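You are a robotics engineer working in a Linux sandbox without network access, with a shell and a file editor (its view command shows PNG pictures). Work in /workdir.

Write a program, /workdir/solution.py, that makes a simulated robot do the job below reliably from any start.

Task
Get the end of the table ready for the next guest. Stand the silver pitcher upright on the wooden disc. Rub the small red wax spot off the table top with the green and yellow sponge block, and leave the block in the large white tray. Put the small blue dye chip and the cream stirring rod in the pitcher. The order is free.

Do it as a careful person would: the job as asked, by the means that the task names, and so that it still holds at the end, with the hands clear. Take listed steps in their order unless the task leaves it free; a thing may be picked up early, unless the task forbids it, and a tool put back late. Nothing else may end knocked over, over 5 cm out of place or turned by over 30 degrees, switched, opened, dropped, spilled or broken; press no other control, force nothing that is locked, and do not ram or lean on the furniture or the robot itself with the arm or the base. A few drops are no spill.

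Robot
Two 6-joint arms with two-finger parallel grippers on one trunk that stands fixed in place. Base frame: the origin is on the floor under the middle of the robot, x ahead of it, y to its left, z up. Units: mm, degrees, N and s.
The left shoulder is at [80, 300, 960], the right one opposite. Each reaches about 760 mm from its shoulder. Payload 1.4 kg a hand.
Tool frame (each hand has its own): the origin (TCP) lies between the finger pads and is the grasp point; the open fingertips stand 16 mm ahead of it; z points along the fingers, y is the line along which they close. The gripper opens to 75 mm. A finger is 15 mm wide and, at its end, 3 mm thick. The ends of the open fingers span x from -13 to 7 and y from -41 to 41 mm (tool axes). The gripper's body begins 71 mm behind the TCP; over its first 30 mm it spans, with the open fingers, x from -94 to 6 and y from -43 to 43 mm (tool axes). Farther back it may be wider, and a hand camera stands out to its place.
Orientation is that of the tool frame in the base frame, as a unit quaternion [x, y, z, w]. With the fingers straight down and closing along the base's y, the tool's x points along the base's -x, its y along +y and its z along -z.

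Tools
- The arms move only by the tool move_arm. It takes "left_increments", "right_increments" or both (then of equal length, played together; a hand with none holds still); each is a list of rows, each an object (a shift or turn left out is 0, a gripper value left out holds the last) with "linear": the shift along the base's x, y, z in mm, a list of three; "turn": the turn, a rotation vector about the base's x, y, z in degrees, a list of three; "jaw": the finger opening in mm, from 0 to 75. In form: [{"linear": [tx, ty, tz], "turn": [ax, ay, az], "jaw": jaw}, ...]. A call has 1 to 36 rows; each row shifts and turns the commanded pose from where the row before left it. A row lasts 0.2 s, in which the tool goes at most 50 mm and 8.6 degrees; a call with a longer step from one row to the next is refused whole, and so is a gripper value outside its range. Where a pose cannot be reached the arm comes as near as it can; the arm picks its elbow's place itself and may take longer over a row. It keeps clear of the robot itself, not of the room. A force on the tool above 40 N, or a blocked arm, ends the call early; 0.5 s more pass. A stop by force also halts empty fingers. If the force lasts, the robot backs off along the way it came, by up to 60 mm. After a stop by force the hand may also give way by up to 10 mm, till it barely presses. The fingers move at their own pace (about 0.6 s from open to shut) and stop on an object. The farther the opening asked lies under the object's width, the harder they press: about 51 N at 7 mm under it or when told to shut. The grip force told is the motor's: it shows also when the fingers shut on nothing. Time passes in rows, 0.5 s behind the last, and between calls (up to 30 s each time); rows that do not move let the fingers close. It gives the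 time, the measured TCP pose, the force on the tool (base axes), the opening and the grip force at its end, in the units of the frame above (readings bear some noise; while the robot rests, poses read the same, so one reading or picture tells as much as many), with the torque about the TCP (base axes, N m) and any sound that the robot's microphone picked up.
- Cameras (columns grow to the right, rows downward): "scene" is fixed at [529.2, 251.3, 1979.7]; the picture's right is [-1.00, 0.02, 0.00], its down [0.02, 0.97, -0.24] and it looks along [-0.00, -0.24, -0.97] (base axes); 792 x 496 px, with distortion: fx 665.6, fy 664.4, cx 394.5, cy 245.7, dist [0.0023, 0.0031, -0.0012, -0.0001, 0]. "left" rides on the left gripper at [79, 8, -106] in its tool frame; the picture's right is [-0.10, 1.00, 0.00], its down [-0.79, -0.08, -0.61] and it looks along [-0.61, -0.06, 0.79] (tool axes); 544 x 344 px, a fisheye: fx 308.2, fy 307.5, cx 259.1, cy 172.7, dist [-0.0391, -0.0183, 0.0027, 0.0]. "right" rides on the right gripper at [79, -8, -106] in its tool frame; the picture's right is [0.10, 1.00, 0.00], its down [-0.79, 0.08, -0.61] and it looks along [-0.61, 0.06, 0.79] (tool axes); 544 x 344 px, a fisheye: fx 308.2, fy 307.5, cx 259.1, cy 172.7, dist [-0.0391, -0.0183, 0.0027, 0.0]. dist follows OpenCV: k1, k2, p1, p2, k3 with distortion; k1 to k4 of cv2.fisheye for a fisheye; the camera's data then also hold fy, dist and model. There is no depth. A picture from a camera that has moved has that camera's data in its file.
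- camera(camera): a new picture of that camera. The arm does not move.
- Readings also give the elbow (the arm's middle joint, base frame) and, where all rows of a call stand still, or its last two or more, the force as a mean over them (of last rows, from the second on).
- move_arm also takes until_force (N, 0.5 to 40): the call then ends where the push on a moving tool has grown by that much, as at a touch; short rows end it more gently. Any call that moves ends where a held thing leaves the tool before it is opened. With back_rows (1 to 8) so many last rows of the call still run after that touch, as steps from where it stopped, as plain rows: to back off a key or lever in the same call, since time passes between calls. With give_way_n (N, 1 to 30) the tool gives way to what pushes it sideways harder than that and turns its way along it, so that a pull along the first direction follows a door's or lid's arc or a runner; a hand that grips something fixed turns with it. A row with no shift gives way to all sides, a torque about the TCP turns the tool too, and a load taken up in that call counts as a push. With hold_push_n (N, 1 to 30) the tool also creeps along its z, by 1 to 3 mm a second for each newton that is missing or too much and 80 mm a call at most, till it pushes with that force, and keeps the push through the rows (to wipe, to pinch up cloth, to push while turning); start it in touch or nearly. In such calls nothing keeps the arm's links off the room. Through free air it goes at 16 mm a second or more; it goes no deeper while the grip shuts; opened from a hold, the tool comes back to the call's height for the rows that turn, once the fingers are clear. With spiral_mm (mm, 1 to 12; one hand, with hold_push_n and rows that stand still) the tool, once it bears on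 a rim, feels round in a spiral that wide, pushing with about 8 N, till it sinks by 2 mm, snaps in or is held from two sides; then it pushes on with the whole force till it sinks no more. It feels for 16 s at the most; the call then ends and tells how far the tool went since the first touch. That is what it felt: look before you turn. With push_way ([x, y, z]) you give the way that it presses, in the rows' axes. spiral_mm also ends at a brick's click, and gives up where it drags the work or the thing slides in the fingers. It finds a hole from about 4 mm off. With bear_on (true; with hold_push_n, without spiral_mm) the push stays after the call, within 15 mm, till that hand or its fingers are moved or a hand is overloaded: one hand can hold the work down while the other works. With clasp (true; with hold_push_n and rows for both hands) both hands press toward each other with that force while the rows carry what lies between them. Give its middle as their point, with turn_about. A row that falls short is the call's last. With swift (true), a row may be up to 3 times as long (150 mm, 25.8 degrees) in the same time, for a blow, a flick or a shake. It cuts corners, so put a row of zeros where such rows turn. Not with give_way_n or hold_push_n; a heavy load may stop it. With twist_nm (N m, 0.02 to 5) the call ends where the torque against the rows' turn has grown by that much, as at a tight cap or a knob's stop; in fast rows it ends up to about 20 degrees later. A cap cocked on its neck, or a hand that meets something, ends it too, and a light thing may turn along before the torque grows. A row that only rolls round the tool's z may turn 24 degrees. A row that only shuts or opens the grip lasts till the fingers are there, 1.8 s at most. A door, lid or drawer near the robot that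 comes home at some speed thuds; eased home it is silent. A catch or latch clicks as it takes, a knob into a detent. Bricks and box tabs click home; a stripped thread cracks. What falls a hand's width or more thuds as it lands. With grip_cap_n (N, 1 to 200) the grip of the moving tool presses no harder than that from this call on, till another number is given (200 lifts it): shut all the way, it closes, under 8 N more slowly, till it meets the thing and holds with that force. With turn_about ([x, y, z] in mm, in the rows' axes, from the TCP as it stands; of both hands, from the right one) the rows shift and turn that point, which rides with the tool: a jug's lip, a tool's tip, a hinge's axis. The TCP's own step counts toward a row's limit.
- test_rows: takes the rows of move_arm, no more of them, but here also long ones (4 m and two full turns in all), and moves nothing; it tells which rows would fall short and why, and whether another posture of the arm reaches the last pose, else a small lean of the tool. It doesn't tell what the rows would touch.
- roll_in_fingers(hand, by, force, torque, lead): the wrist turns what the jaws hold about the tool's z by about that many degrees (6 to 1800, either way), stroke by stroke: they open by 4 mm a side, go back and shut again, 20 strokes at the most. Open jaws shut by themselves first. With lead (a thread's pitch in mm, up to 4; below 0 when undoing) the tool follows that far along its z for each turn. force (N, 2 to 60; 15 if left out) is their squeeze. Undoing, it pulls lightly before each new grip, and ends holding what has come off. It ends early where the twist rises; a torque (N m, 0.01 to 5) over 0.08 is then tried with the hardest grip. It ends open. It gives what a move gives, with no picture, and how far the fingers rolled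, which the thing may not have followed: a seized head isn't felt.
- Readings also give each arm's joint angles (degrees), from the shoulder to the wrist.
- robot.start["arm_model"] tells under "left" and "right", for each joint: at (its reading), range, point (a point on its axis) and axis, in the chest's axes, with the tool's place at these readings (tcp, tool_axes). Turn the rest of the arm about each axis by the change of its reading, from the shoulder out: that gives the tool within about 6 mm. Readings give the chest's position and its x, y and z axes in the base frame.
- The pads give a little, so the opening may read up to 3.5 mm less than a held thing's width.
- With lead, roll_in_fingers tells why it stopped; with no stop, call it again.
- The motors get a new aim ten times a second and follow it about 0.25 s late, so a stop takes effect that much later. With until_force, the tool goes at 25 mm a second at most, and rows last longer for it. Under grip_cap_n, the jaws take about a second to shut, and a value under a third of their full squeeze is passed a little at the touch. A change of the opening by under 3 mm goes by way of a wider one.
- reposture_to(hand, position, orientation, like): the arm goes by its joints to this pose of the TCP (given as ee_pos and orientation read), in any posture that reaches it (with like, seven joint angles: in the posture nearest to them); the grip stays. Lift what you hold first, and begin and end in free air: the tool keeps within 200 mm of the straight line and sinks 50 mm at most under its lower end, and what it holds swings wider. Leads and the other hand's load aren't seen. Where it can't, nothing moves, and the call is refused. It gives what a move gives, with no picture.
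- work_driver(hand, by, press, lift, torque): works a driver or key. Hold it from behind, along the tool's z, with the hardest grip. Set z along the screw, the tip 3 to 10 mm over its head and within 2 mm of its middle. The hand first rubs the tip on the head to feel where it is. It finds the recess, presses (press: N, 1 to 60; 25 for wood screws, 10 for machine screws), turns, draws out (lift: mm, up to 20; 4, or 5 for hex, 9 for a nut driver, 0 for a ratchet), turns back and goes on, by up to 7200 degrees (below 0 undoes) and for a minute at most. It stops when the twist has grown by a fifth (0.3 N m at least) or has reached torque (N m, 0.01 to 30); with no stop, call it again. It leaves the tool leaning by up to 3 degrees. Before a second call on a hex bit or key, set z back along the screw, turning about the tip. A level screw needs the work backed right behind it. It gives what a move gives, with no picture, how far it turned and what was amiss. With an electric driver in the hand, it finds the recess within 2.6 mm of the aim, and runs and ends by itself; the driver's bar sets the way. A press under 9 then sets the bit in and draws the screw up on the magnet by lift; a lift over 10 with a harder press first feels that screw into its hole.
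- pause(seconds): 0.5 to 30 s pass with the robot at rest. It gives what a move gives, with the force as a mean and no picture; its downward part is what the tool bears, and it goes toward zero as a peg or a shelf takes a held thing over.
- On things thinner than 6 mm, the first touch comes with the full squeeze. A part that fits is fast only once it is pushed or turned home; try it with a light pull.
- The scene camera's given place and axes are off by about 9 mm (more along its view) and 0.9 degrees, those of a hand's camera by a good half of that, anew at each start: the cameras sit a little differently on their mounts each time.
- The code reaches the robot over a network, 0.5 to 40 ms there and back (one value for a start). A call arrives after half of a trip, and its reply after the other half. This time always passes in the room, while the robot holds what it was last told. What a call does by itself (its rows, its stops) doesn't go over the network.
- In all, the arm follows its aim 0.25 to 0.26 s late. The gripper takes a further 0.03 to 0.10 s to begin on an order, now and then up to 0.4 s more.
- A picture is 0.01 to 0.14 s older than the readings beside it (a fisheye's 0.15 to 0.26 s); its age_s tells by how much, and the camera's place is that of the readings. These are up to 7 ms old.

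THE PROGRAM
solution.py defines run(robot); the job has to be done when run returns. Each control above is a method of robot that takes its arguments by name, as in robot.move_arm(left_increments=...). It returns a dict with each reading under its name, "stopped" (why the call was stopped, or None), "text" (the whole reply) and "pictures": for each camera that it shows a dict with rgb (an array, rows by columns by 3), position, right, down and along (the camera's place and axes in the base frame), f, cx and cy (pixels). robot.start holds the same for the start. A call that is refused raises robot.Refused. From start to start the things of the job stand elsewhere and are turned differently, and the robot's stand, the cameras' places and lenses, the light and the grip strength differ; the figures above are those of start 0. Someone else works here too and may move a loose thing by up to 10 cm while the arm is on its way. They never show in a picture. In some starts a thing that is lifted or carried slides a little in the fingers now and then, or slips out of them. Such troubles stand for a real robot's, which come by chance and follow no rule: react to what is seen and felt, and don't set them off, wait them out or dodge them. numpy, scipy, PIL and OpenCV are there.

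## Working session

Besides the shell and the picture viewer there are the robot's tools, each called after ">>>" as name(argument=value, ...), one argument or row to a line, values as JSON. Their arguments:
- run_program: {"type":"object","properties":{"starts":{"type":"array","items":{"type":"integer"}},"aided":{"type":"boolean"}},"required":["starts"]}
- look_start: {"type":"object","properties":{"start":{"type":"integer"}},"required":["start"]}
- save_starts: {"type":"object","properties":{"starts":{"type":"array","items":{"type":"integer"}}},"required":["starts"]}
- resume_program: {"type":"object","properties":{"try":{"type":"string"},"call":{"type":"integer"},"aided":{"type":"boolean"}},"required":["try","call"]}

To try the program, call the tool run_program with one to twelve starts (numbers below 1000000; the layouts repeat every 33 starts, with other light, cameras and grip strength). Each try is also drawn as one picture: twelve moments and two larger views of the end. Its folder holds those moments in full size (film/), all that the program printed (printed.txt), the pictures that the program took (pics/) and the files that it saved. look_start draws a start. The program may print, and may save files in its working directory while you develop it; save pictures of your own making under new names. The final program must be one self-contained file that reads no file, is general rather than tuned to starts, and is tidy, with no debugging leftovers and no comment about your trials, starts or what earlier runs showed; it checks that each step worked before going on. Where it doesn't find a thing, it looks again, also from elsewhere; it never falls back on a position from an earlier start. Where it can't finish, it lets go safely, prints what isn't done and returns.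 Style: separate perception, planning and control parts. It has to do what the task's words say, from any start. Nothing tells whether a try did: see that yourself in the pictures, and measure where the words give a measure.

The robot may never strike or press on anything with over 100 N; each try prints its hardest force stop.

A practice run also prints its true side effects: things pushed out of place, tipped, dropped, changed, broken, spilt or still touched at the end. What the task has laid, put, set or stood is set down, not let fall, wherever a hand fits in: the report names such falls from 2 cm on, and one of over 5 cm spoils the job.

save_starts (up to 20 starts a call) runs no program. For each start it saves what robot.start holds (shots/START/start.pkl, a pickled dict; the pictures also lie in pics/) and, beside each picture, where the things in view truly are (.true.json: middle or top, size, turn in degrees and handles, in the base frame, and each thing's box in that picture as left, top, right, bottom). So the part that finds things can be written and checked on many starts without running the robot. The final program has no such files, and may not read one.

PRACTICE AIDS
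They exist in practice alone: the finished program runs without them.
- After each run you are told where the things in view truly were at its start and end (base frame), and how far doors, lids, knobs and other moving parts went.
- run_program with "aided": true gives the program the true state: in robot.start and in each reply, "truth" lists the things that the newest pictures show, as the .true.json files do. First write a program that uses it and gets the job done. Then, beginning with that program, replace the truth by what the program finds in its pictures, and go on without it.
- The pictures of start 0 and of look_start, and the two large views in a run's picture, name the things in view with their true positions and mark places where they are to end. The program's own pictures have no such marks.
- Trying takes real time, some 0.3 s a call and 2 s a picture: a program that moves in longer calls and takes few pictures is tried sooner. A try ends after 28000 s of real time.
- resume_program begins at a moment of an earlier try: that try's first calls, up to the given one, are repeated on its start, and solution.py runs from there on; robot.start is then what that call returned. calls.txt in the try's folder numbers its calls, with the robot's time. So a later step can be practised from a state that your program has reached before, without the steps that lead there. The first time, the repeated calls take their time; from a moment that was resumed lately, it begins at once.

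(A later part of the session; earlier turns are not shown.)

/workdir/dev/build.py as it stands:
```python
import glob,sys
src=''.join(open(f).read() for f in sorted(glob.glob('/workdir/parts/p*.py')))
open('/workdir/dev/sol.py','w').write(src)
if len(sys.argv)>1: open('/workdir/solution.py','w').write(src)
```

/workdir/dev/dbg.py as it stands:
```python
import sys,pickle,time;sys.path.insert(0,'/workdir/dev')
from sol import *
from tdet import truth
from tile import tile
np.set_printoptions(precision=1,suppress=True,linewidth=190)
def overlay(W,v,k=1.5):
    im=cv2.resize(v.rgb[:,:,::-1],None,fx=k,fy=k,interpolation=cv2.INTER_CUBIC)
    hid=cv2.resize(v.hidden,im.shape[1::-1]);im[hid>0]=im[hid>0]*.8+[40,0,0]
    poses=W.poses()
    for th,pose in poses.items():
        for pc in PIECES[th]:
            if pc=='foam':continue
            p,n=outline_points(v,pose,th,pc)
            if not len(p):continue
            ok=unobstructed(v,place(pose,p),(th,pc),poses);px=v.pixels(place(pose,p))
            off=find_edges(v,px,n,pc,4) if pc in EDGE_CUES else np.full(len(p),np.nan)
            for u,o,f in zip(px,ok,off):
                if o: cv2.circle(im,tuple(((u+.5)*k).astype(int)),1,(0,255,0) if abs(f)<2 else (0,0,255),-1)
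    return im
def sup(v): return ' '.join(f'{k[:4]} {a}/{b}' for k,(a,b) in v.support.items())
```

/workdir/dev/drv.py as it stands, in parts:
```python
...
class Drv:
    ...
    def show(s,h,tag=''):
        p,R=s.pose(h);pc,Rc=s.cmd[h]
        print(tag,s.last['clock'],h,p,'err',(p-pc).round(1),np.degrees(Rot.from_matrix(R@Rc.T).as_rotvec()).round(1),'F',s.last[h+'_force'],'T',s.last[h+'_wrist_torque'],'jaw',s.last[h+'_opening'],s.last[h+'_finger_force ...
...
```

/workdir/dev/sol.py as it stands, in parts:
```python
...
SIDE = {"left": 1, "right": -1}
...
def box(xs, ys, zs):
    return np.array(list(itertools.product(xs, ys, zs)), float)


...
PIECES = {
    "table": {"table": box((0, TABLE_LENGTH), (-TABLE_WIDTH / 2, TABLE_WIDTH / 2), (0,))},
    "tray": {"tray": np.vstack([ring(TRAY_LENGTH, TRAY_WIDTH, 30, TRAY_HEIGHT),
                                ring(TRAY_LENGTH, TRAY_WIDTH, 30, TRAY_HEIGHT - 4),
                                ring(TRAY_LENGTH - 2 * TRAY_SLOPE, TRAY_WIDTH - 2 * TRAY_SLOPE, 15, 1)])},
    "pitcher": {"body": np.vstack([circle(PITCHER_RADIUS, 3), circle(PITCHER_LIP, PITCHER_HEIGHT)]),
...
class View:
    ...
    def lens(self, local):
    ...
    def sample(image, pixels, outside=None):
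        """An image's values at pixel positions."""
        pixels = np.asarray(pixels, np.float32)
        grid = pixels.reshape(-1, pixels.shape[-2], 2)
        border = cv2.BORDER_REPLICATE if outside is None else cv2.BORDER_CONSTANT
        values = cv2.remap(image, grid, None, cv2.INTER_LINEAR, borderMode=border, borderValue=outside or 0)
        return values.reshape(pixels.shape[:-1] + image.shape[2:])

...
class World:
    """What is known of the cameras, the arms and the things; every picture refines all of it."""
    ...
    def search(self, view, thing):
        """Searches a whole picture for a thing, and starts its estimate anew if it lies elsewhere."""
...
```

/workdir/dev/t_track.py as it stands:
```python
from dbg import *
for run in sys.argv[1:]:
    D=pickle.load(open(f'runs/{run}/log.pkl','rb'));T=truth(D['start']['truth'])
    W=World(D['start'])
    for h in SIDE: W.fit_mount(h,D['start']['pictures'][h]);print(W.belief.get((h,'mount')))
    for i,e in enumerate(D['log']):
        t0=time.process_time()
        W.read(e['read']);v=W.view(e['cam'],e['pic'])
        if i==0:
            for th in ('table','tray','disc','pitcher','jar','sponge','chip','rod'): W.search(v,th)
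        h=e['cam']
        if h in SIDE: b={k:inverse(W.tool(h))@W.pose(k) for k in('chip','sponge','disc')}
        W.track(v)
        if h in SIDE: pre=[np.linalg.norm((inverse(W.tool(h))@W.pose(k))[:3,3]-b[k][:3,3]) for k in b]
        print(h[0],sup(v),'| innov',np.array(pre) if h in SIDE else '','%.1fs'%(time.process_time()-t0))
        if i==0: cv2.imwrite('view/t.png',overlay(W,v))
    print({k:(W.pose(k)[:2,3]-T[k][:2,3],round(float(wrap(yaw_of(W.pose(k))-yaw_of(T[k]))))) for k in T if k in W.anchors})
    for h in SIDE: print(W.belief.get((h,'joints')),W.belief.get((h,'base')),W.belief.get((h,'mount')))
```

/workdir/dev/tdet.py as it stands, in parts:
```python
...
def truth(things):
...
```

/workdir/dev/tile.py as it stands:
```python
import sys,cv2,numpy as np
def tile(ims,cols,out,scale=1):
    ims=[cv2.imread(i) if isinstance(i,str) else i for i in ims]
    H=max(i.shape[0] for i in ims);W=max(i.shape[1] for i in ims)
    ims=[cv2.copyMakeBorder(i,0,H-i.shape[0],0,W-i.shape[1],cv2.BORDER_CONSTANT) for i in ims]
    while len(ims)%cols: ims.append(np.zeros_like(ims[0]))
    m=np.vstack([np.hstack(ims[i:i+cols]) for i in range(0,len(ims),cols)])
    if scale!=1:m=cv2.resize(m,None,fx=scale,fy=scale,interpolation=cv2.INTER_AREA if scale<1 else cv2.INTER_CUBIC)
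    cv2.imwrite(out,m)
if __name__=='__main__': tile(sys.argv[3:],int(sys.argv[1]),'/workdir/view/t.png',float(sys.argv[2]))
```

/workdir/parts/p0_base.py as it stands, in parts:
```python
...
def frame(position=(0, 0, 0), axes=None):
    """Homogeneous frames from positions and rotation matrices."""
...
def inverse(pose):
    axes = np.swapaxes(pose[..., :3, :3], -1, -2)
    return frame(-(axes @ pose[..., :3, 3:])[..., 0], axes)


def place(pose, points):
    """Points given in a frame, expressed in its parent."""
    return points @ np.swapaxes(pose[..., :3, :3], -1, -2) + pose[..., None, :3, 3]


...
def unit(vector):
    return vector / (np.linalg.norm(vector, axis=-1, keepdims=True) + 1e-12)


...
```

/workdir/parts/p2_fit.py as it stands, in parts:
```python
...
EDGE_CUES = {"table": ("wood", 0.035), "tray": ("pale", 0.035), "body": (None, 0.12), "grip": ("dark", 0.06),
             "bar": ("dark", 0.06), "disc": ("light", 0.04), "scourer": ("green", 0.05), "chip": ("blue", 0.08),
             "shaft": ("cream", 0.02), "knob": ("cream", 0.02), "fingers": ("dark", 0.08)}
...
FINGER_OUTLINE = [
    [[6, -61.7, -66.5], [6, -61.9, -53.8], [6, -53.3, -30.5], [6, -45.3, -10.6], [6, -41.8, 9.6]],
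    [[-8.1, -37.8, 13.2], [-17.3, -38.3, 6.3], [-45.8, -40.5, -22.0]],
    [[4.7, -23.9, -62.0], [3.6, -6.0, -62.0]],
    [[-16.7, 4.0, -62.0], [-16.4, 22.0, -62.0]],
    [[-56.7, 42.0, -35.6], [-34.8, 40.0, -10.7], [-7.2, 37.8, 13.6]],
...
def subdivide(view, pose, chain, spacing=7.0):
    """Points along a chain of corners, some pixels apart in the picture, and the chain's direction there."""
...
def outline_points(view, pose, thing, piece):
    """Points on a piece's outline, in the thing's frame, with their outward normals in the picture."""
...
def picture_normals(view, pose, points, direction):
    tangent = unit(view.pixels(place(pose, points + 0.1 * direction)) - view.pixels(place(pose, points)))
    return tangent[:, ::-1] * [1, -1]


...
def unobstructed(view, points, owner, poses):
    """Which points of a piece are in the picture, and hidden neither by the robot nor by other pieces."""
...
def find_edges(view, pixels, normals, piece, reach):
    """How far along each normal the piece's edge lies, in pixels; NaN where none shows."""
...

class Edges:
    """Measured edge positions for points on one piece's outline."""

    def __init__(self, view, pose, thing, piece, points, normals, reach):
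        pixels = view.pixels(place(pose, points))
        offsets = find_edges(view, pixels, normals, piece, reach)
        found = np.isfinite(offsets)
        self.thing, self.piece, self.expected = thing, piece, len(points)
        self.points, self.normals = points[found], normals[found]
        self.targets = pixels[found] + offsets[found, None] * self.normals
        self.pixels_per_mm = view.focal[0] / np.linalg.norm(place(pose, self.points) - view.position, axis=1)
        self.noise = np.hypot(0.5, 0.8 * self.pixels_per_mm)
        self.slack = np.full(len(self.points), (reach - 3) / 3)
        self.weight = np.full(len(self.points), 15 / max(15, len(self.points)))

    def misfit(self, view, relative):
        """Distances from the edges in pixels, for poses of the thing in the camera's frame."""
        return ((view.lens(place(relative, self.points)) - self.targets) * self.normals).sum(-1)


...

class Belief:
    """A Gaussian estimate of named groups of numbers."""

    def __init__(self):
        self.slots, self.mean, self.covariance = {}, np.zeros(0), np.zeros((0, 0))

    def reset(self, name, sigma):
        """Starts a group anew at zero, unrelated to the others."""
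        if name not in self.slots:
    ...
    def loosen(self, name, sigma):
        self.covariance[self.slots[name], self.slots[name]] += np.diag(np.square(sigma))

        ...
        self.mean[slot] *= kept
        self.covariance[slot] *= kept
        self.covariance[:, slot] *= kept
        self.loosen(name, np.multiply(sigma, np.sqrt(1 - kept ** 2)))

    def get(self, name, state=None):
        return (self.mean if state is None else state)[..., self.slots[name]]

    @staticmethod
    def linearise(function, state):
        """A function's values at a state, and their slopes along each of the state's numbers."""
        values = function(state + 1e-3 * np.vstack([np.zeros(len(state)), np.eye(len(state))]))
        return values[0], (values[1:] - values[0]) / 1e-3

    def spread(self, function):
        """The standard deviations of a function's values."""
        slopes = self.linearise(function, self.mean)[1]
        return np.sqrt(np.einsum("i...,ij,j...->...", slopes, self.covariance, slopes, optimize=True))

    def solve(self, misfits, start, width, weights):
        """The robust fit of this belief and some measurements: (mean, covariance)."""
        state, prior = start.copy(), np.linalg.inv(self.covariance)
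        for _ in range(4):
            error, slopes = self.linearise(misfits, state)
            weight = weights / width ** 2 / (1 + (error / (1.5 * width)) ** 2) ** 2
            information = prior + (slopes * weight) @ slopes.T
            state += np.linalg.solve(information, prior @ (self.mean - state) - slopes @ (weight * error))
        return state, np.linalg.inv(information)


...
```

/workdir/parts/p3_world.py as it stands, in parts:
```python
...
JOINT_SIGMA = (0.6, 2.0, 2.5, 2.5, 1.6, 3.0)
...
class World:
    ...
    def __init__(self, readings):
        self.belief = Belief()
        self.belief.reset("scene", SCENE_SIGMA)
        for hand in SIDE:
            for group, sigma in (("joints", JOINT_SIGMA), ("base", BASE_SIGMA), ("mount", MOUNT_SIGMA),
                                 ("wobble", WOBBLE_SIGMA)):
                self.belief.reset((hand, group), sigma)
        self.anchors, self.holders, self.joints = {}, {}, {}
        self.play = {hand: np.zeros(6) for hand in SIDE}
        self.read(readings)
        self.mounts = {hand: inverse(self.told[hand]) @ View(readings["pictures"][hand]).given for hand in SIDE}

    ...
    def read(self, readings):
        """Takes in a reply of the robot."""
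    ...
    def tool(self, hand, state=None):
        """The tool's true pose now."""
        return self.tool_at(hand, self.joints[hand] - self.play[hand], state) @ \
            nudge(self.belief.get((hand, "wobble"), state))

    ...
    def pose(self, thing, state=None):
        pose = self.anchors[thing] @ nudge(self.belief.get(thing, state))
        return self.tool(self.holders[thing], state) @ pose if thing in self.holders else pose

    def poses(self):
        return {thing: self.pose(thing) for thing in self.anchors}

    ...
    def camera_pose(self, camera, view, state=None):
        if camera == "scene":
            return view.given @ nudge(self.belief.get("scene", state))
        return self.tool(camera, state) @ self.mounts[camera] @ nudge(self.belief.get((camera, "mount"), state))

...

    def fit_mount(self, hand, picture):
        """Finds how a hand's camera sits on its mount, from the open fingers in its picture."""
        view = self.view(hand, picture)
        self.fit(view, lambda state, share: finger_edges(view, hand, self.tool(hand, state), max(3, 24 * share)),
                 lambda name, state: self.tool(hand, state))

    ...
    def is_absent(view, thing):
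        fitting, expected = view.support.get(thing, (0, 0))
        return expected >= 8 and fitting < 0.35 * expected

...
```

```bash
cd /workdir; python3 - <<'E'
s=open('parts/p2_fit.py').read()
a=s.index('class Edges:');b=s.index('class Belief:')
s=s[:a]+'''class Outline:
    """Points on the part of a piece's outline that should show in a picture, and the edges found near them."""

    def __init__(self, view, pose, thing, piece, points, normals):
        self.view, self.thing, self.piece, self.points, self.normals = view, thing, piece, points, normals
        self.expected = len(points)
        self.pixels = view.pixels(place(pose, points))
        self.noise = np.hypot(0.5, 0.8 * view.focal[0] / np.linalg.norm(place(pose, points) - view.position, axis=1))

    def likeness(self, relative):
        """How well the outline lies on edges, for poses of the thing in the camera's frame."""
        pixels = self.view.lens(place(relative, self.points))
        cue, least = EDGE_CUES[self.piece]
        image = cv2.GaussianBlur(self.view.cues[cue or "light"], (0, 0), 2.0)
        drop = self.view.sample(image, pixels - 4 * self.normals) - self.view.sample(image, pixels + 4 * self.normals)
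        return np.clip((drop if cue else np.abs(drop)) / (2 * least), 0, 1).mean(-1) * np.sqrt(self.expected)

    def seek(self, reach):
        """Keeps the points that have an edge within reach, in pixels."""
        offsets = find_edges(self.view, self.pixels, self.normals, self.piece, reach)
        found = np.isfinite(offsets)
        self.points, self.normals, self.noise = self.points[found], self.normals[found], self.noise[found]
        self.targets = self.pixels[found] + offsets[found, None] * self.normals
        self.width = np.hypot(self.noise, (reach - 3) / 3)
        self.weight = np.full(found.sum(), 15 / max(15, found.sum()))
        return self

    def misfit(self, relative):
        """Distances from the edges in pixels, for poses of the thing in the camera's frame."""
        return ((self.view.lens(place(relative, self.points)) - self.targets) * self.normals).sum(-1)


def outlines(view, poses, things):
    """The outlines that the pieces of some things should have in a picture."""
    found = []
    for thing, piece in ((thing, piece) for thing in things for piece in PIECES[thing] if piece in EDGE_CUES):
        points, normals = outline_points(view, poses[thing], thing, piece)
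        clear = unobstructed(view, place(poses[thing], points), (thing, piece), poses) if len(points) else []
        if np.sum(clear) >= 3:
            found.append(Outline(view, poses[thing], thing, piece, points[clear], normals[clear]))
    return found


def finger_outline(view, hand, tool):
    """The outline of a hand's open fingers in the picture of its own camera."""
    chains = [np.array(c, float) if hand == "right" else np.multiply(c, [1, -1, 1])[::-1] for c in FINGER_OUTLINE]
    points, direction = (np.vstack(part) for part in zip(*(subdivide(view, tool, chain, 8) for chain in chains)))
    return Outline(view, tool, hand, "fingers", points, picture_normals(view, tool, points, direction))


'''+s[b:]
s=s.replace('''    def solve(self, misfits''','''    def most_likely(self, score, random):
        """A state that scores well, found by drawing from the belief and then ever closer to the best draw."""
        best, root = self.mean, np.linalg.cholesky(self.covariance)
        whitened = np.zeros(len(best))
        for scale, count in ((1.3, 1200), (0.5, 400), (0.25, 300)):
            draws = whitened + scale * random.standard_normal((count, len(best))) * (np.arange(count) > 0)[:, None]
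            states = self.mean + draws @ root.T
            index = np.argmax(score(states))
            best, whitened = states[index], draws[index]
        return best

    def solve(self, misfits''')
open('parts/p2_fit.py','w').write(s)

s=open('parts/p3_world.py').read()
a=s.index('    def fit_mount(');b=s.index('    @staticmethod\n    def is_absent')
s=s[:a]+'''    def relative_poses(self, view, names, state=None):
        """Where some things or hands are in a camera's frame."""
        to_camera = inverse(self.camera_pose(view.camera, view, state))
        return {name: to_camera @ (self.tool if name in SIDE else self.pose)(name, state) for name in set(names)}

    def fit(self, view, expected, state, reach):
        """Fits the belief to edges that are sought ever closer to the outlines expected of a state."""
        def misfits(states):
            relative = self.relative_poses(view, [e.thing for e in edges], states)
            return np.concatenate([e.misfit(relative[e.thing]) for e in edges], -1)

        for share in (1, 0.6, 0.35, 0.2, 0):
            view.pose = self.camera_pose(view.camera, view, state)
            edges = [outline.seek(int(max(3, share * reach[outline.thing]))) for outline in expected(state)]
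            if not sum(len(e.points) for e in edges):
                break
            state, covariance = self.belief.solve(misfits, state, np.concatenate([e.width for e in edges]),
                                                  np.concatenate([e.weight for e in edges]))
        else:
            self.belief.mean, self.belief.covariance = state, covariance
        view.pose = self.camera_pose(view.camera, view)

    def fit_mount(self, hand, picture):
        """Finds how a hand's camera sits on its mount, from the open fingers in its picture."""
        view = self.view(hand, picture)
        for reach in (28, 10):
            self.fit(view, lambda state: [finger_outline(view, hand, self.tool(hand, state))], self.belief.mean,
                     {hand: reach})

    def fit_things(self, view, things):
        """Fits the belief to the outlines of some things."""
        def expected(state):
            return outlines(view, {thing: self.pose(thing, state) for thing in self.anchors}, things)

        def score(states):
            relative = self.relative_poses(view, [o.thing for o in first], states)
            return sum(o.likeness(relative[o.thing]) for o in first)

        view.pose = self.camera_pose(view.camera, view)
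        first, state = expected(self.belief.mean), self.belief.mean
        doubt = {thing: self.doubt_in_pixels(view, thing) for thing in things}
        if first and max(doubt[o.thing] for o in first) > 12:
            state = self.belief.most_likely(score, self.random)
        self.fit(view, expected, state, {thing: min(doubt[thing], 16) for thing in things})
        view.support = self.support(view)

    def track(self, view):
        """Refines the belief by a picture; view.support tells how much of each outline was found."""
        before, things = (self.belief.mean, self.belief.covariance), [t for t in self.anchors if t != "jar"]
        self.fit_things(view, things)
        if view.camera in SIDE and self.agreement(view) < 0.5:
            self.belief.mean, self.belief.covariance = before
            self.belief.loosen((view.camera, "joints"), np.multiply(JOINT_SIGMA, 0.5))
            self.fit_things(view, things)
        present = [thing for thing in things if not self.is_absent(view, thing)]
        if present != things:
            self.belief.mean, self.belief.covariance = before
            self.fit_things(view, present)
        return view

    def doubt_in_pixels(self, view, thing):
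        """How far from its expected place in a picture a thing's outline may show."""
        corners = np.vstack(list(PIECES[thing].values())) if thing != "table" else box((0, 300), (-200, 200), (0,))
        corners = corners[np.linspace(0, len(corners) - 1, 8).astype(int)]
        ahead = unit(place(self.pose(thing), corners) - view.position) @ view.pose[:3, 2] > 0.5
        spread = self.belief.spread(lambda state: view.lens(place(self.relative_poses(view, [thing], state)[thing],
                                                                  corners)))
        return max(6, 3 * np.median(spread.max(1)[ahead])) if ahead.any() else 6

    def support(self, view):
        """For each thing: how many points of its outline fit the picture, and how many should show."""
        counts, relative = {}, self.relative_poses(view, self.anchors)
        for outline in outlines(view, self.poses(), self.anchors):
            fitting = np.abs(outline.seek(4).misfit(relative[outline.thing])) < 1 + 1.5 * outline.noise
            counts[outline.thing] = counts.get(outline.thing, 0) + np.array([fitting.sum(), outline.expected])
        return counts

    @staticmethod
    def agreement(view):
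        fitting, expected = sum(view.support.values(), np.array([1, 1]))
        return fitting / expected

'''+s[b:]
s=s.replace("        self.anchors, self.holders, self.joints = {}, {}, {}\n","        self.anchors, self.holders, self.joints = {}, {}, {}\n        self.random = np.random.default_rng(0)\n")
open('parts/p3_world.py','w').write(s)
E
python3 dev/build.py; python3 dev/t_track.py 007_start18 007_start9 007_start12 | cut -c1-150
```

```text
[-1.2  4.4 11.5 -0.  -0.1 -0.1]
[-2.9 -0.6 -1.1  0.1 -0.2 -0.3]
s tabl 155/159 tray 44/90 disc 37/37 pitc 52/60 spon 19/34 chip 22/22 rod 36/54 | innov  4.5s
r tabl 59/80 tray 13/27 disc 15/30 spon 25/26 chip 24/25 rod 0/43 | innov [21.5  8.6 36.4] 2.1s
r tabl 53/65 tray 4/7 disc 18/31 spon 23/34 chip 29/30 rod 0/19 | innov [2.8 2.6 4.3] 1.3s
r tabl 45/75 tray 7/17 spon 34/34 chip 26/26 rod 12/43 | innov [4.7 2.2 8. ] 1.7s
r tabl 37/38 tray 36/38 disc 18/27 pitc 47/61 spon 20/21 chip 34/34 rod 38/49 | innov [5.7 3.7 8.8] 1.4s
r tabl 37/47 tray 28/31 disc 14/27 pitc 31/44 spon 23/23 chip 31/31 rod 40/49 | innov [3.7 2.9 5.9] 1.3s
r tabl 28/42 tray 22/44 disc 12/21 pitc 15/18 spon 23/23 chip 29/30 | innov [0.7 1.6 1.2] 0.9s
r tabl 44/53 tray 16/16 disc 21/31 pitc 6/8 chip 34/34 rod 40/53 | innov [3.8 3.1 6.8] 1.1s
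r tabl 43/73 tray 26/29 disc 17/28 pitc 34/40 spon 23/23 chip 34/34 rod 23/47 | innov [1.2 5.6 7. ] 1.3s
r tabl 67/74 tray 11/19 disc 16/31 spon 25/34 chip 26/26 rod 19/29 | innov [1.7 1.8 3.4] 1.0s
r tabl 60/79 tray 8/21 disc 7/17 spon 40/40 chip 15/24 rod 5/7 | innov [1.7 1.6 2. ] 1.1s
r tabl 38/47 tray 17/28 disc 10/18 spon 39/40 chip 25/26 rod 1/42 | innov [2.3 0.9 3.3] 1.8s
r tabl 30/35 tray 32/49 disc 20/36 spon 17/17 | innov [4.9 4.4 7.8] 0.8s
r tabl 42/60 tray 23/26 disc 16/30 pitc 7/12 spon 21/21 chip 13/25 rod 3/40 | innov [1.1 2.3 5.4] 1.7s
r tabl 41/64 disc 19/20 chip 31/31 rod 18/54 | innov [5.4 3.3 7.9] 1.4s
l tabl 41/43 tray 30/41 pitc 28/46 spon 6/15 | innov [20.9 28.2 24.4] 1.1s
l tabl 3/57 tray 21/34 disc 18/33 pitc 27/47 chip 22/31 | innov [16.2 18.7 21.9] 3.3s
l tabl 38/87 tray 17/31 disc 17/26 spon 26/26 chip 34/37 rod 25/49 | innov [22.3 18.8 23.8] 2.0s
l tabl 8/41 tray 10/14 disc 12/20 pitc 13/38 chip 40/40 | innov [2.9 1.  7.9] 1.3s
l tabl 13/48 tray 17/28 disc 18/29 pitc 15/26 spon 26/26 chip 26/26 rod 11/11 | innov [1.  2.3 1.4] 1.5s
l tabl 31/64 tray 28/38 disc 12/29 pitc 43/52 spon 31/31 chip 27/27 rod 19/23 | innov [3.3 3.  4.2] 1.0s
l tabl 33/92 tray 28/37 disc 10/19 pitc 8/19 spon 33/33 chip 34/34 rod 31/50 | innov [2.2 4.  4.7] 1.0s
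l tabl 34/89 tray 8/8 disc 9/27 spon 32/33 chip 31/32 rod 23/50 | innov [4.  3.6 5.4] 1.6s
l tabl 17/53 tray 18/36 disc 14/30 pitc 32/45 chip 30/31 rod 25/39 | innov [2.  1.9 3.5] 1.9s
l tabl 25/70 tray 14/28 disc 12/27 pitc 25/34 spon 23/23 chip 29/29 rod 12/34 | innov [3.4 4.4 5. ] 1.0s
l tabl 12/34 tray 26/38 disc 12/28 pitc 7/18 spon 37/37 chip 30/30 | innov [2.5 2.4 4.1] 0.9s
l tabl 23/40 disc 22/30 rod 36/50 | innov [1.2 1.1 2.4] 0.8s
l tabl 15/55 tray 15/23 disc 10/27 pitc 12/20 spon 26/27 chip 24/24 rod 32/50 | innov [1.9 2.3 2.7] 1.8s
l tabl 22/78 tray 18/34 disc 23/28 spon 17/17 chip 34/34 rod 35/57 | innov [2.8 2.7 4.6] 1.8s
{'pitcher': (array([-4. , -4.9]), 0), 'disc': (array([-0.3, -5. ]), 1), 'sponge': (array([-2.8, -3.3]), 179), 'tray': (array([-0.5, -3.2]), 180), 'chi
[ 1.  -0.2 -1.1  0.5  2.2  1.8] [-0.5 -0.8 -2.2  0.  -0.3  0. ] [-1.3  5.  11.2  0.3 -0.  -0.1]
[ 0.  -1.6  1.4 -2.4  1.   0.5] [-5.8 -0.3  0.7 -0.  -0.1  0. ] [-2.2  0.9 -1.5  0.8 -0.5 -0.4]
[-1.5 -3.1 -4.6  0.1 -0.   0.2]
[-6.2 -0.2 -9.5 -0.1  0.   0.2]
s tabl 125/156 tray 41/81 disc 37/37 pitc 54/59 spon 34/34 chip 19/19 rod 32/49 | innov  3.3s
r tabl 25/25 tray 7/7 disc 22/28 chip 27/32 rod 9/10 | innov [29.2 20.3 31.9] 1.1s
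r tabl 28/32 tray 4/15 disc 20/21 pitc 20/22 chip 30/30 rod 34/48 | innov [6.2 1.9 7.2] 2.5s
r tabl 29/40 tray 5/16 disc 24/28 pitc 22/22 chip 40/40 rod 30/40 | innov [2.4 2.3 2.1] 1.8s
r tabl 38/45 tray 7/14 disc 22/30 pitc 27/43 chip 33/33 rod 31/49 | innov [6.9 5.6 9.4] 0.9s
r tabl 51/52 disc 22/26 chip 9/9 rod 13/13 | innov [4.4 2.1 4.9] 0.8s
r tabl 35/55 tray 12/19 disc 25/35 pitc 45/55 | innov [0.4 2.1 1.5] 0.7s
r tabl 26/29 tray 10/19 disc 14/28 pitc 39/49 chip 24/24 rod 36/48 | innov [2.1 2.4 2.2] 0.9s
r tabl 22/26 tray 9/12 disc 33/36 pitc 2/3 | innov [0.8 3.4 1.2] 0.9s
r tabl 41/62 tray 3/3 disc 25/27 chip 31/31 rod 41/54 | innov [5.5 5.8 6.2] 1.0s
r tabl 27/30 tray 11/22 disc 25/32 pitc 7/8 chip 19/19 | innov [2.5 3.6 4.5] 0.7s
r tabl 52/67 disc 32/34 chip 17/17 rod 16/16 | innov [2.1 1.7 1.9] 0.6s
r tabl 36/60 disc 27/33 pitc 3/8 chip 31/31 rod 24/32 | innov [0.3 0.3 0.4] 1.7s
r tabl 57/71 disc 30/38 chip 33/33 rod 42/48 | innov [22.  13.5 30.1] 2.1s
r tabl 42/57 tray 8/12 disc 16/32 pitc 31/43 chip 18/19 rod 9/43 | innov [20.9 24.5 32. ] 3.3s
l tabl 42/44 tray 12/19 disc 22/26 pitc 35/42 chip 30/30 rod 8/8 | innov [10.9 27.2 16.2] 1.5s
l tabl 25/41 tray 23/36 disc 22/24 pitc 33/39 spon 34/34 chip 32/32 rod 43/46 | innov [ 9.3 10.2  9.5] 1.4s
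l tabl 30/36 tray 20/30 disc 20/23 pitc 26/34 spon 33/33 chip 33/33 rod 38/63 | innov [ 1.9 11.8  5.5] 0.8s
l tabl 35/62 tray 11/22 disc 26/35 pitc 35/40 spon 31/31 | innov [3.1 5.6 4.8] 0.9s
l tabl 24/25 tray 22/34 disc 29/31 pitc 37/50 spon 3/3 chip 32/32 rod 39/57 | innov [2.1 3.2 2.8] 1.4s
l tabl 59/60 disc 20/24 chip 16/16 rod 25/43 | innov [1.3 2.8 2.5] 0.6s
l tabl 28/47 tray 17/35 disc 20/24 pitc 17/19 spon 25/25 chip 33/33 rod 47/60 | innov [1.2 8.9 4.4] 0.9s
l tabl 36/38 tray 26/38 pitc 38/47 spon 28/28 rod 10/10 | innov [1.4 3.4 2. ] 0.7s
l tabl 41/48 tray 13/16 disc 30/33 chip 35/35 rod 20/44 | innov [2.8 7.2 0.9] 0.8s
l tabl 12/59 tray 19/32 disc 24/29 pitc 20/26 spon 27/27 chip 36/36 rod 28/30 | innov [ 2.9 12.8  4.9] 1.7s
l tabl 56/59 disc 18/21 chip 31/31 rod 31/49 | innov [3.7 8.2 1.8] 1.1s
l tabl 33/34 tray 14/18 disc 22/32 pitc 25/29 chip 38/38 rod 14/34 | innov [4.8 3.2 6.1] 0.9s
l tabl 34/53 tray 14/24 pitc 45/53 spon 15/15 chip 38/38 rod 51/53 | innov [1.8 3.  3.2] 0.9s
l tabl 42/54 disc 21/26 chip 28/28 rod 19/46 | innov [1.7 5.7 1.5] 1.1s
{'pitcher': (array([2. , 9.2]), 0), 'disc': (array([-2.2,  8.8]), -3), 'sponge': (array([3.3, 4.1]), 0), 'tray': (array([0.3, 8.5]), -179), 'chip': (a
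[-0.8 -0.1 -0.9  0.3 -0.8  2.1] [-7.6  3.  -0.5 -0.1 -0.2  0.3] [-1.5 -2.4 -4.8  0.4 -0.   0.1]
[ 1.1 -1.9  0.7 -2.2  1.9  3.4] [-2.7  0.6  1.  -0.  -0.2  0.3] [-7.  -0.6 -9.6 -0.3  0.4  0.4]
[ 5.  -1.9  7.  -0.   0.  -0.2]
[-2.1 -2.7  3.2  0.1 -0.1 -0.1]
s tabl 129/166 tray 64/91 disc 37/37 pitc 56/60 spon 25/35 chip 21/21 rod 32/50 | innov  3.6s
r tabl 32/52 tray 37/46 disc 12/29 pitc 46/66 spon 9/16 chip 7/20 rod 8/43 | innov [31.4 25.  32.2] 3.5s
r tabl 24/37 tray 7/8 disc 26/31 spon 7/7 chip 35/35 rod 6/7 | innov [22.5 19.5 21.8] 1.5s
r tabl 39/53 tray 8/10 disc 27/31 chip 28/28 rod 43/49 | innov [2.6 1.4 1.8] 1.2s
r tabl 51/93 tray 12/29 disc 26/28 pitc 17/17 spon 27/28 chip 31/31 rod 26/47 | innov [ 8.4  4.1 10.2] 1.3s
r tabl 33/49 tray 11/22 disc 27/29 pitc 37/43 chip 35/35 rod 51/52 | innov [3.4 3.4 3.5] 1.3s
r tabl 49/60 tray 9/12 disc 24/30 pitc 12/15 spon 5/6 chip 32/32 rod 27/49 | innov [1.6 1.9 1.3] 1.2s
r tabl 50/60 disc 28/33 chip 34/34 rod 38/44 | innov [4.8 5.1 5.2] 1.3s
r tabl 36/44 tray 9/15 disc 15/20 pitc 25/27 chip 30/30 rod 32/34 | innov [2.9 0.8 2.8] 1.3s
r tabl 26/55 tray 23/35 disc 22/28 pitc 17/20 spon 23/23 | innov [2.  3.8 1.7] 1.3s
r tabl 32/47 tray 12/16 disc 17/31 pitc 43/48 spon 23/23 chip 24/24 rod 26/49 | innov [1.9 2.1 2.6] 1.4s
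r tabl 27/38 tray 6/12 disc 33/36 pitc 28/29 spon 29/29 chip 17/18 | innov [1.  1.2 0.9] 1.4s
r tabl 42/78 tray 0/3 disc 30/33 chip 32/32 rod 30/57 | innov [2.2 1.1 2.5] 1.0s
r tabl 45/64 disc 28/34 chip 26/26 rod 5/18 | innov [1.6 0.8 1.8] 1.9s
r tabl 32/44 tray 21/28 disc 27/33 spon 14/14 chip 31/31 rod 10/11 | innov [3.1 2.  3.3] 1.0s
l tabl 36/50 tray 14/36 disc 15/33 pitc 25/43 spon 2/4 chip 11/34 rod 16/35 | innov [14.5 38.9 11.3] 2.7s
l tabl 74/82 tray 17/19 disc 34/36 chip 31/31 rod 30/48 | innov [32.5 33.  31.3] 3.4s
l tabl 24/37 tray 13/18 disc 33/37 pitc 9/12 spon 20/20 chip 33/33 rod 18/26 | innov [10.5 12.8 12.2] 1.2s
l tabl 10/41 tray 28/35 disc 13/15 pitc 33/42 spon 35/35 chip 33/33 rod 15/15 | innov [31.5 34.9 34. ] 4.7s
l tabl 34/39 tray 24/33 disc 34/38 pitc 7/11 chip 35/35 rod 39/56 | innov [13.5 17.4 15.2] 1.4s
l tabl 31/62 tray 32/38 disc 17/25 pitc 25/27 spon 36/36 chip 32/32 rod 39/59 | innov [3.9 3.5 3.8] 1.3s
l tabl 39/54 tray 24/33 disc 32/36 pitc 44/53 spon 29/29 | innov [4.5 8.9 4.9] 1.2s
l tabl 61/68 tray 5/5 disc 20/27 rod 33/49 | innov [ 9.2 12.1  9.5] 1.1s
l tabl 37/69 tray 23/27 disc 30/35 pitc 40/46 chip 33/33 | innov [ 9.  10.3  9.1] 1.2s
l tabl 52/57 tray 8/8 disc 22/27 chip 23/24 rod 40/53 | innov [2.1 2.1 2.8] 1.1s
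l tabl 39/73 tray 28/38 disc 21/26 pitc 25/31 spon 28/28 chip 33/33 rod 44/61 | innov [4.3 4.7 4.3] 1.3s
l tabl 29/47 tray 19/21 disc 31/34 chip 37/37 rod 31/56 | innov [3.7 3.7 4. ] 1.1s
l tabl 20/53 tray 26/38 disc 27/29 pitc 27/29 spon 25/26 chip 32/33 rod 21/21 | innov [3.7 3.9 3.8] 1.2s
l tabl 40/44 tray 27/33 disc 35/42 pitc 6/7 chip 34/34 rod 37/54 | innov [3.5 6.1 3.6] 1.3s
{'pitcher': (array([-14.4,  14.9]), 0), 'disc': (array([-18.2,  14.8]), -1), 'sponge': (array([-13.8,  11.7]), -179), 'tray': (array([-15.7,  16.5]), 
[-1.  -0.9 -0.9  0.3 -0.6  5.2] [-20.3   8.   -3.3   0.   -0.3   0.1] [ 5.  -2.8  6.8 -0.5 -0.  -0.3]
[ 1.  -0.9  0.3 -1.5  0.4 -1.1] [-11.7   3.    0.7   0.2  -0.2   0.4] [-1.6 -2.5  2.6  0.2 -0.3 -0.2]
```

```bash
cd /workdir; cat > dev/t_track.py <<'E'
from dbg import *
run=sys.argv[1];show=eval(sys.argv[2]) if len(sys.argv)>2 else []
if 1:
    D=pickle.load(open(f'runs/{run}/log.pkl','rb'));T=truth(D['start']['truth']);ims=[]
    W=World(D['start'])
    for h in SIDE: W.fit_mount(h,D['start']['pictures'][h]);print(W.belief.get((h,'mount')))
    for i,e in enumerate(D['log']):
        if show and i>max(show):break
        t0=time.process_time()
        W.read(e['read']);v=W.view(e['cam'],e['pic'])
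        if i==0:
            for th in ('table','tray','disc','pitcher','jar','sponge','chip','rod'): W.search(v,th)
        h=e['cam']
        if h in SIDE: b={k:inverse(W.tool(h))@W.pose(k) for k in('chip','sponge','disc')}
        if i in show: ims.append(overlay(W,v))
        W.track(v)
        if h in SIDE: pre=[np.linalg.norm((inverse(W.tool(h))@W.pose(k))[:3,3]-b[k][:3,3]) for k in b]
        print(i,h[0],'%.2f'%W.agreement(v),sup(v),'| innov',np.array(pre) if h in SIDE else '','%.1fs'%(time.process_time()-t0))
        if i in show: ims.append(overlay(W,v))
    print({k:(W.pose(k)[:2,3]-T[k][:2,3]).round().tolist() for k in T if k in W.anchors})
    for h in SIDE: print(W.belief.get((h,'joints')),W.belief.get((h,'base')),W.belief.get((h,'mount')))
    if ims:tile(ims,2,'view/t.png')
E
python3 dev/t_track.py 007_start12 [1,2]
```

```text
[ 5.  -1.9  7.  -0.   0.  -0.2]
[-2.1 -2.7  3.2  0.1 -0.1 -0.1]
0 s 0.79 tabl 129/166 tray 64/91 disc 37/37 pitc 56/60 spon 25/35 chip 21/21 rod 32/50 | innov  3.7s
1 r 0.56 tabl 32/52 tray 37/46 disc 12/29 pitc 46/66 spon 9/16 chip 7/20 rod 8/43 | innov [31.4 25.  32.2] 2.9s
2 r 0.84 tabl 24/37 tray 7/8 disc 26/31 spon 7/7 chip 35/35 rod 6/7 | innov [22.5 19.5 21.8] 1.3s
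{'pitcher': [-24.0, 21.0], 'disc': [-30.0, 20.0], 'sponge': [-22.0, 16.0], 'tray': [-25.0, 22.0], 'chip': [-30.0, 17.0], 'rod': [-33.0, 19.0], 'table': [-25.0, 40.0]}
[-0.  0. -0. -0.  0. -0.] [-0. -0. -0. -0. -0. -0.] [ 5.  -1.9  7.  -0.   0.  -0.2]
[ 1.7 -2.6  2.2 -2.4  1.  -0.5] [-13.3   2.   -2.3   0.1  -0.3   0.6] [-2.1 -2.5  2.7  0.2 -0.  -0.1]
```

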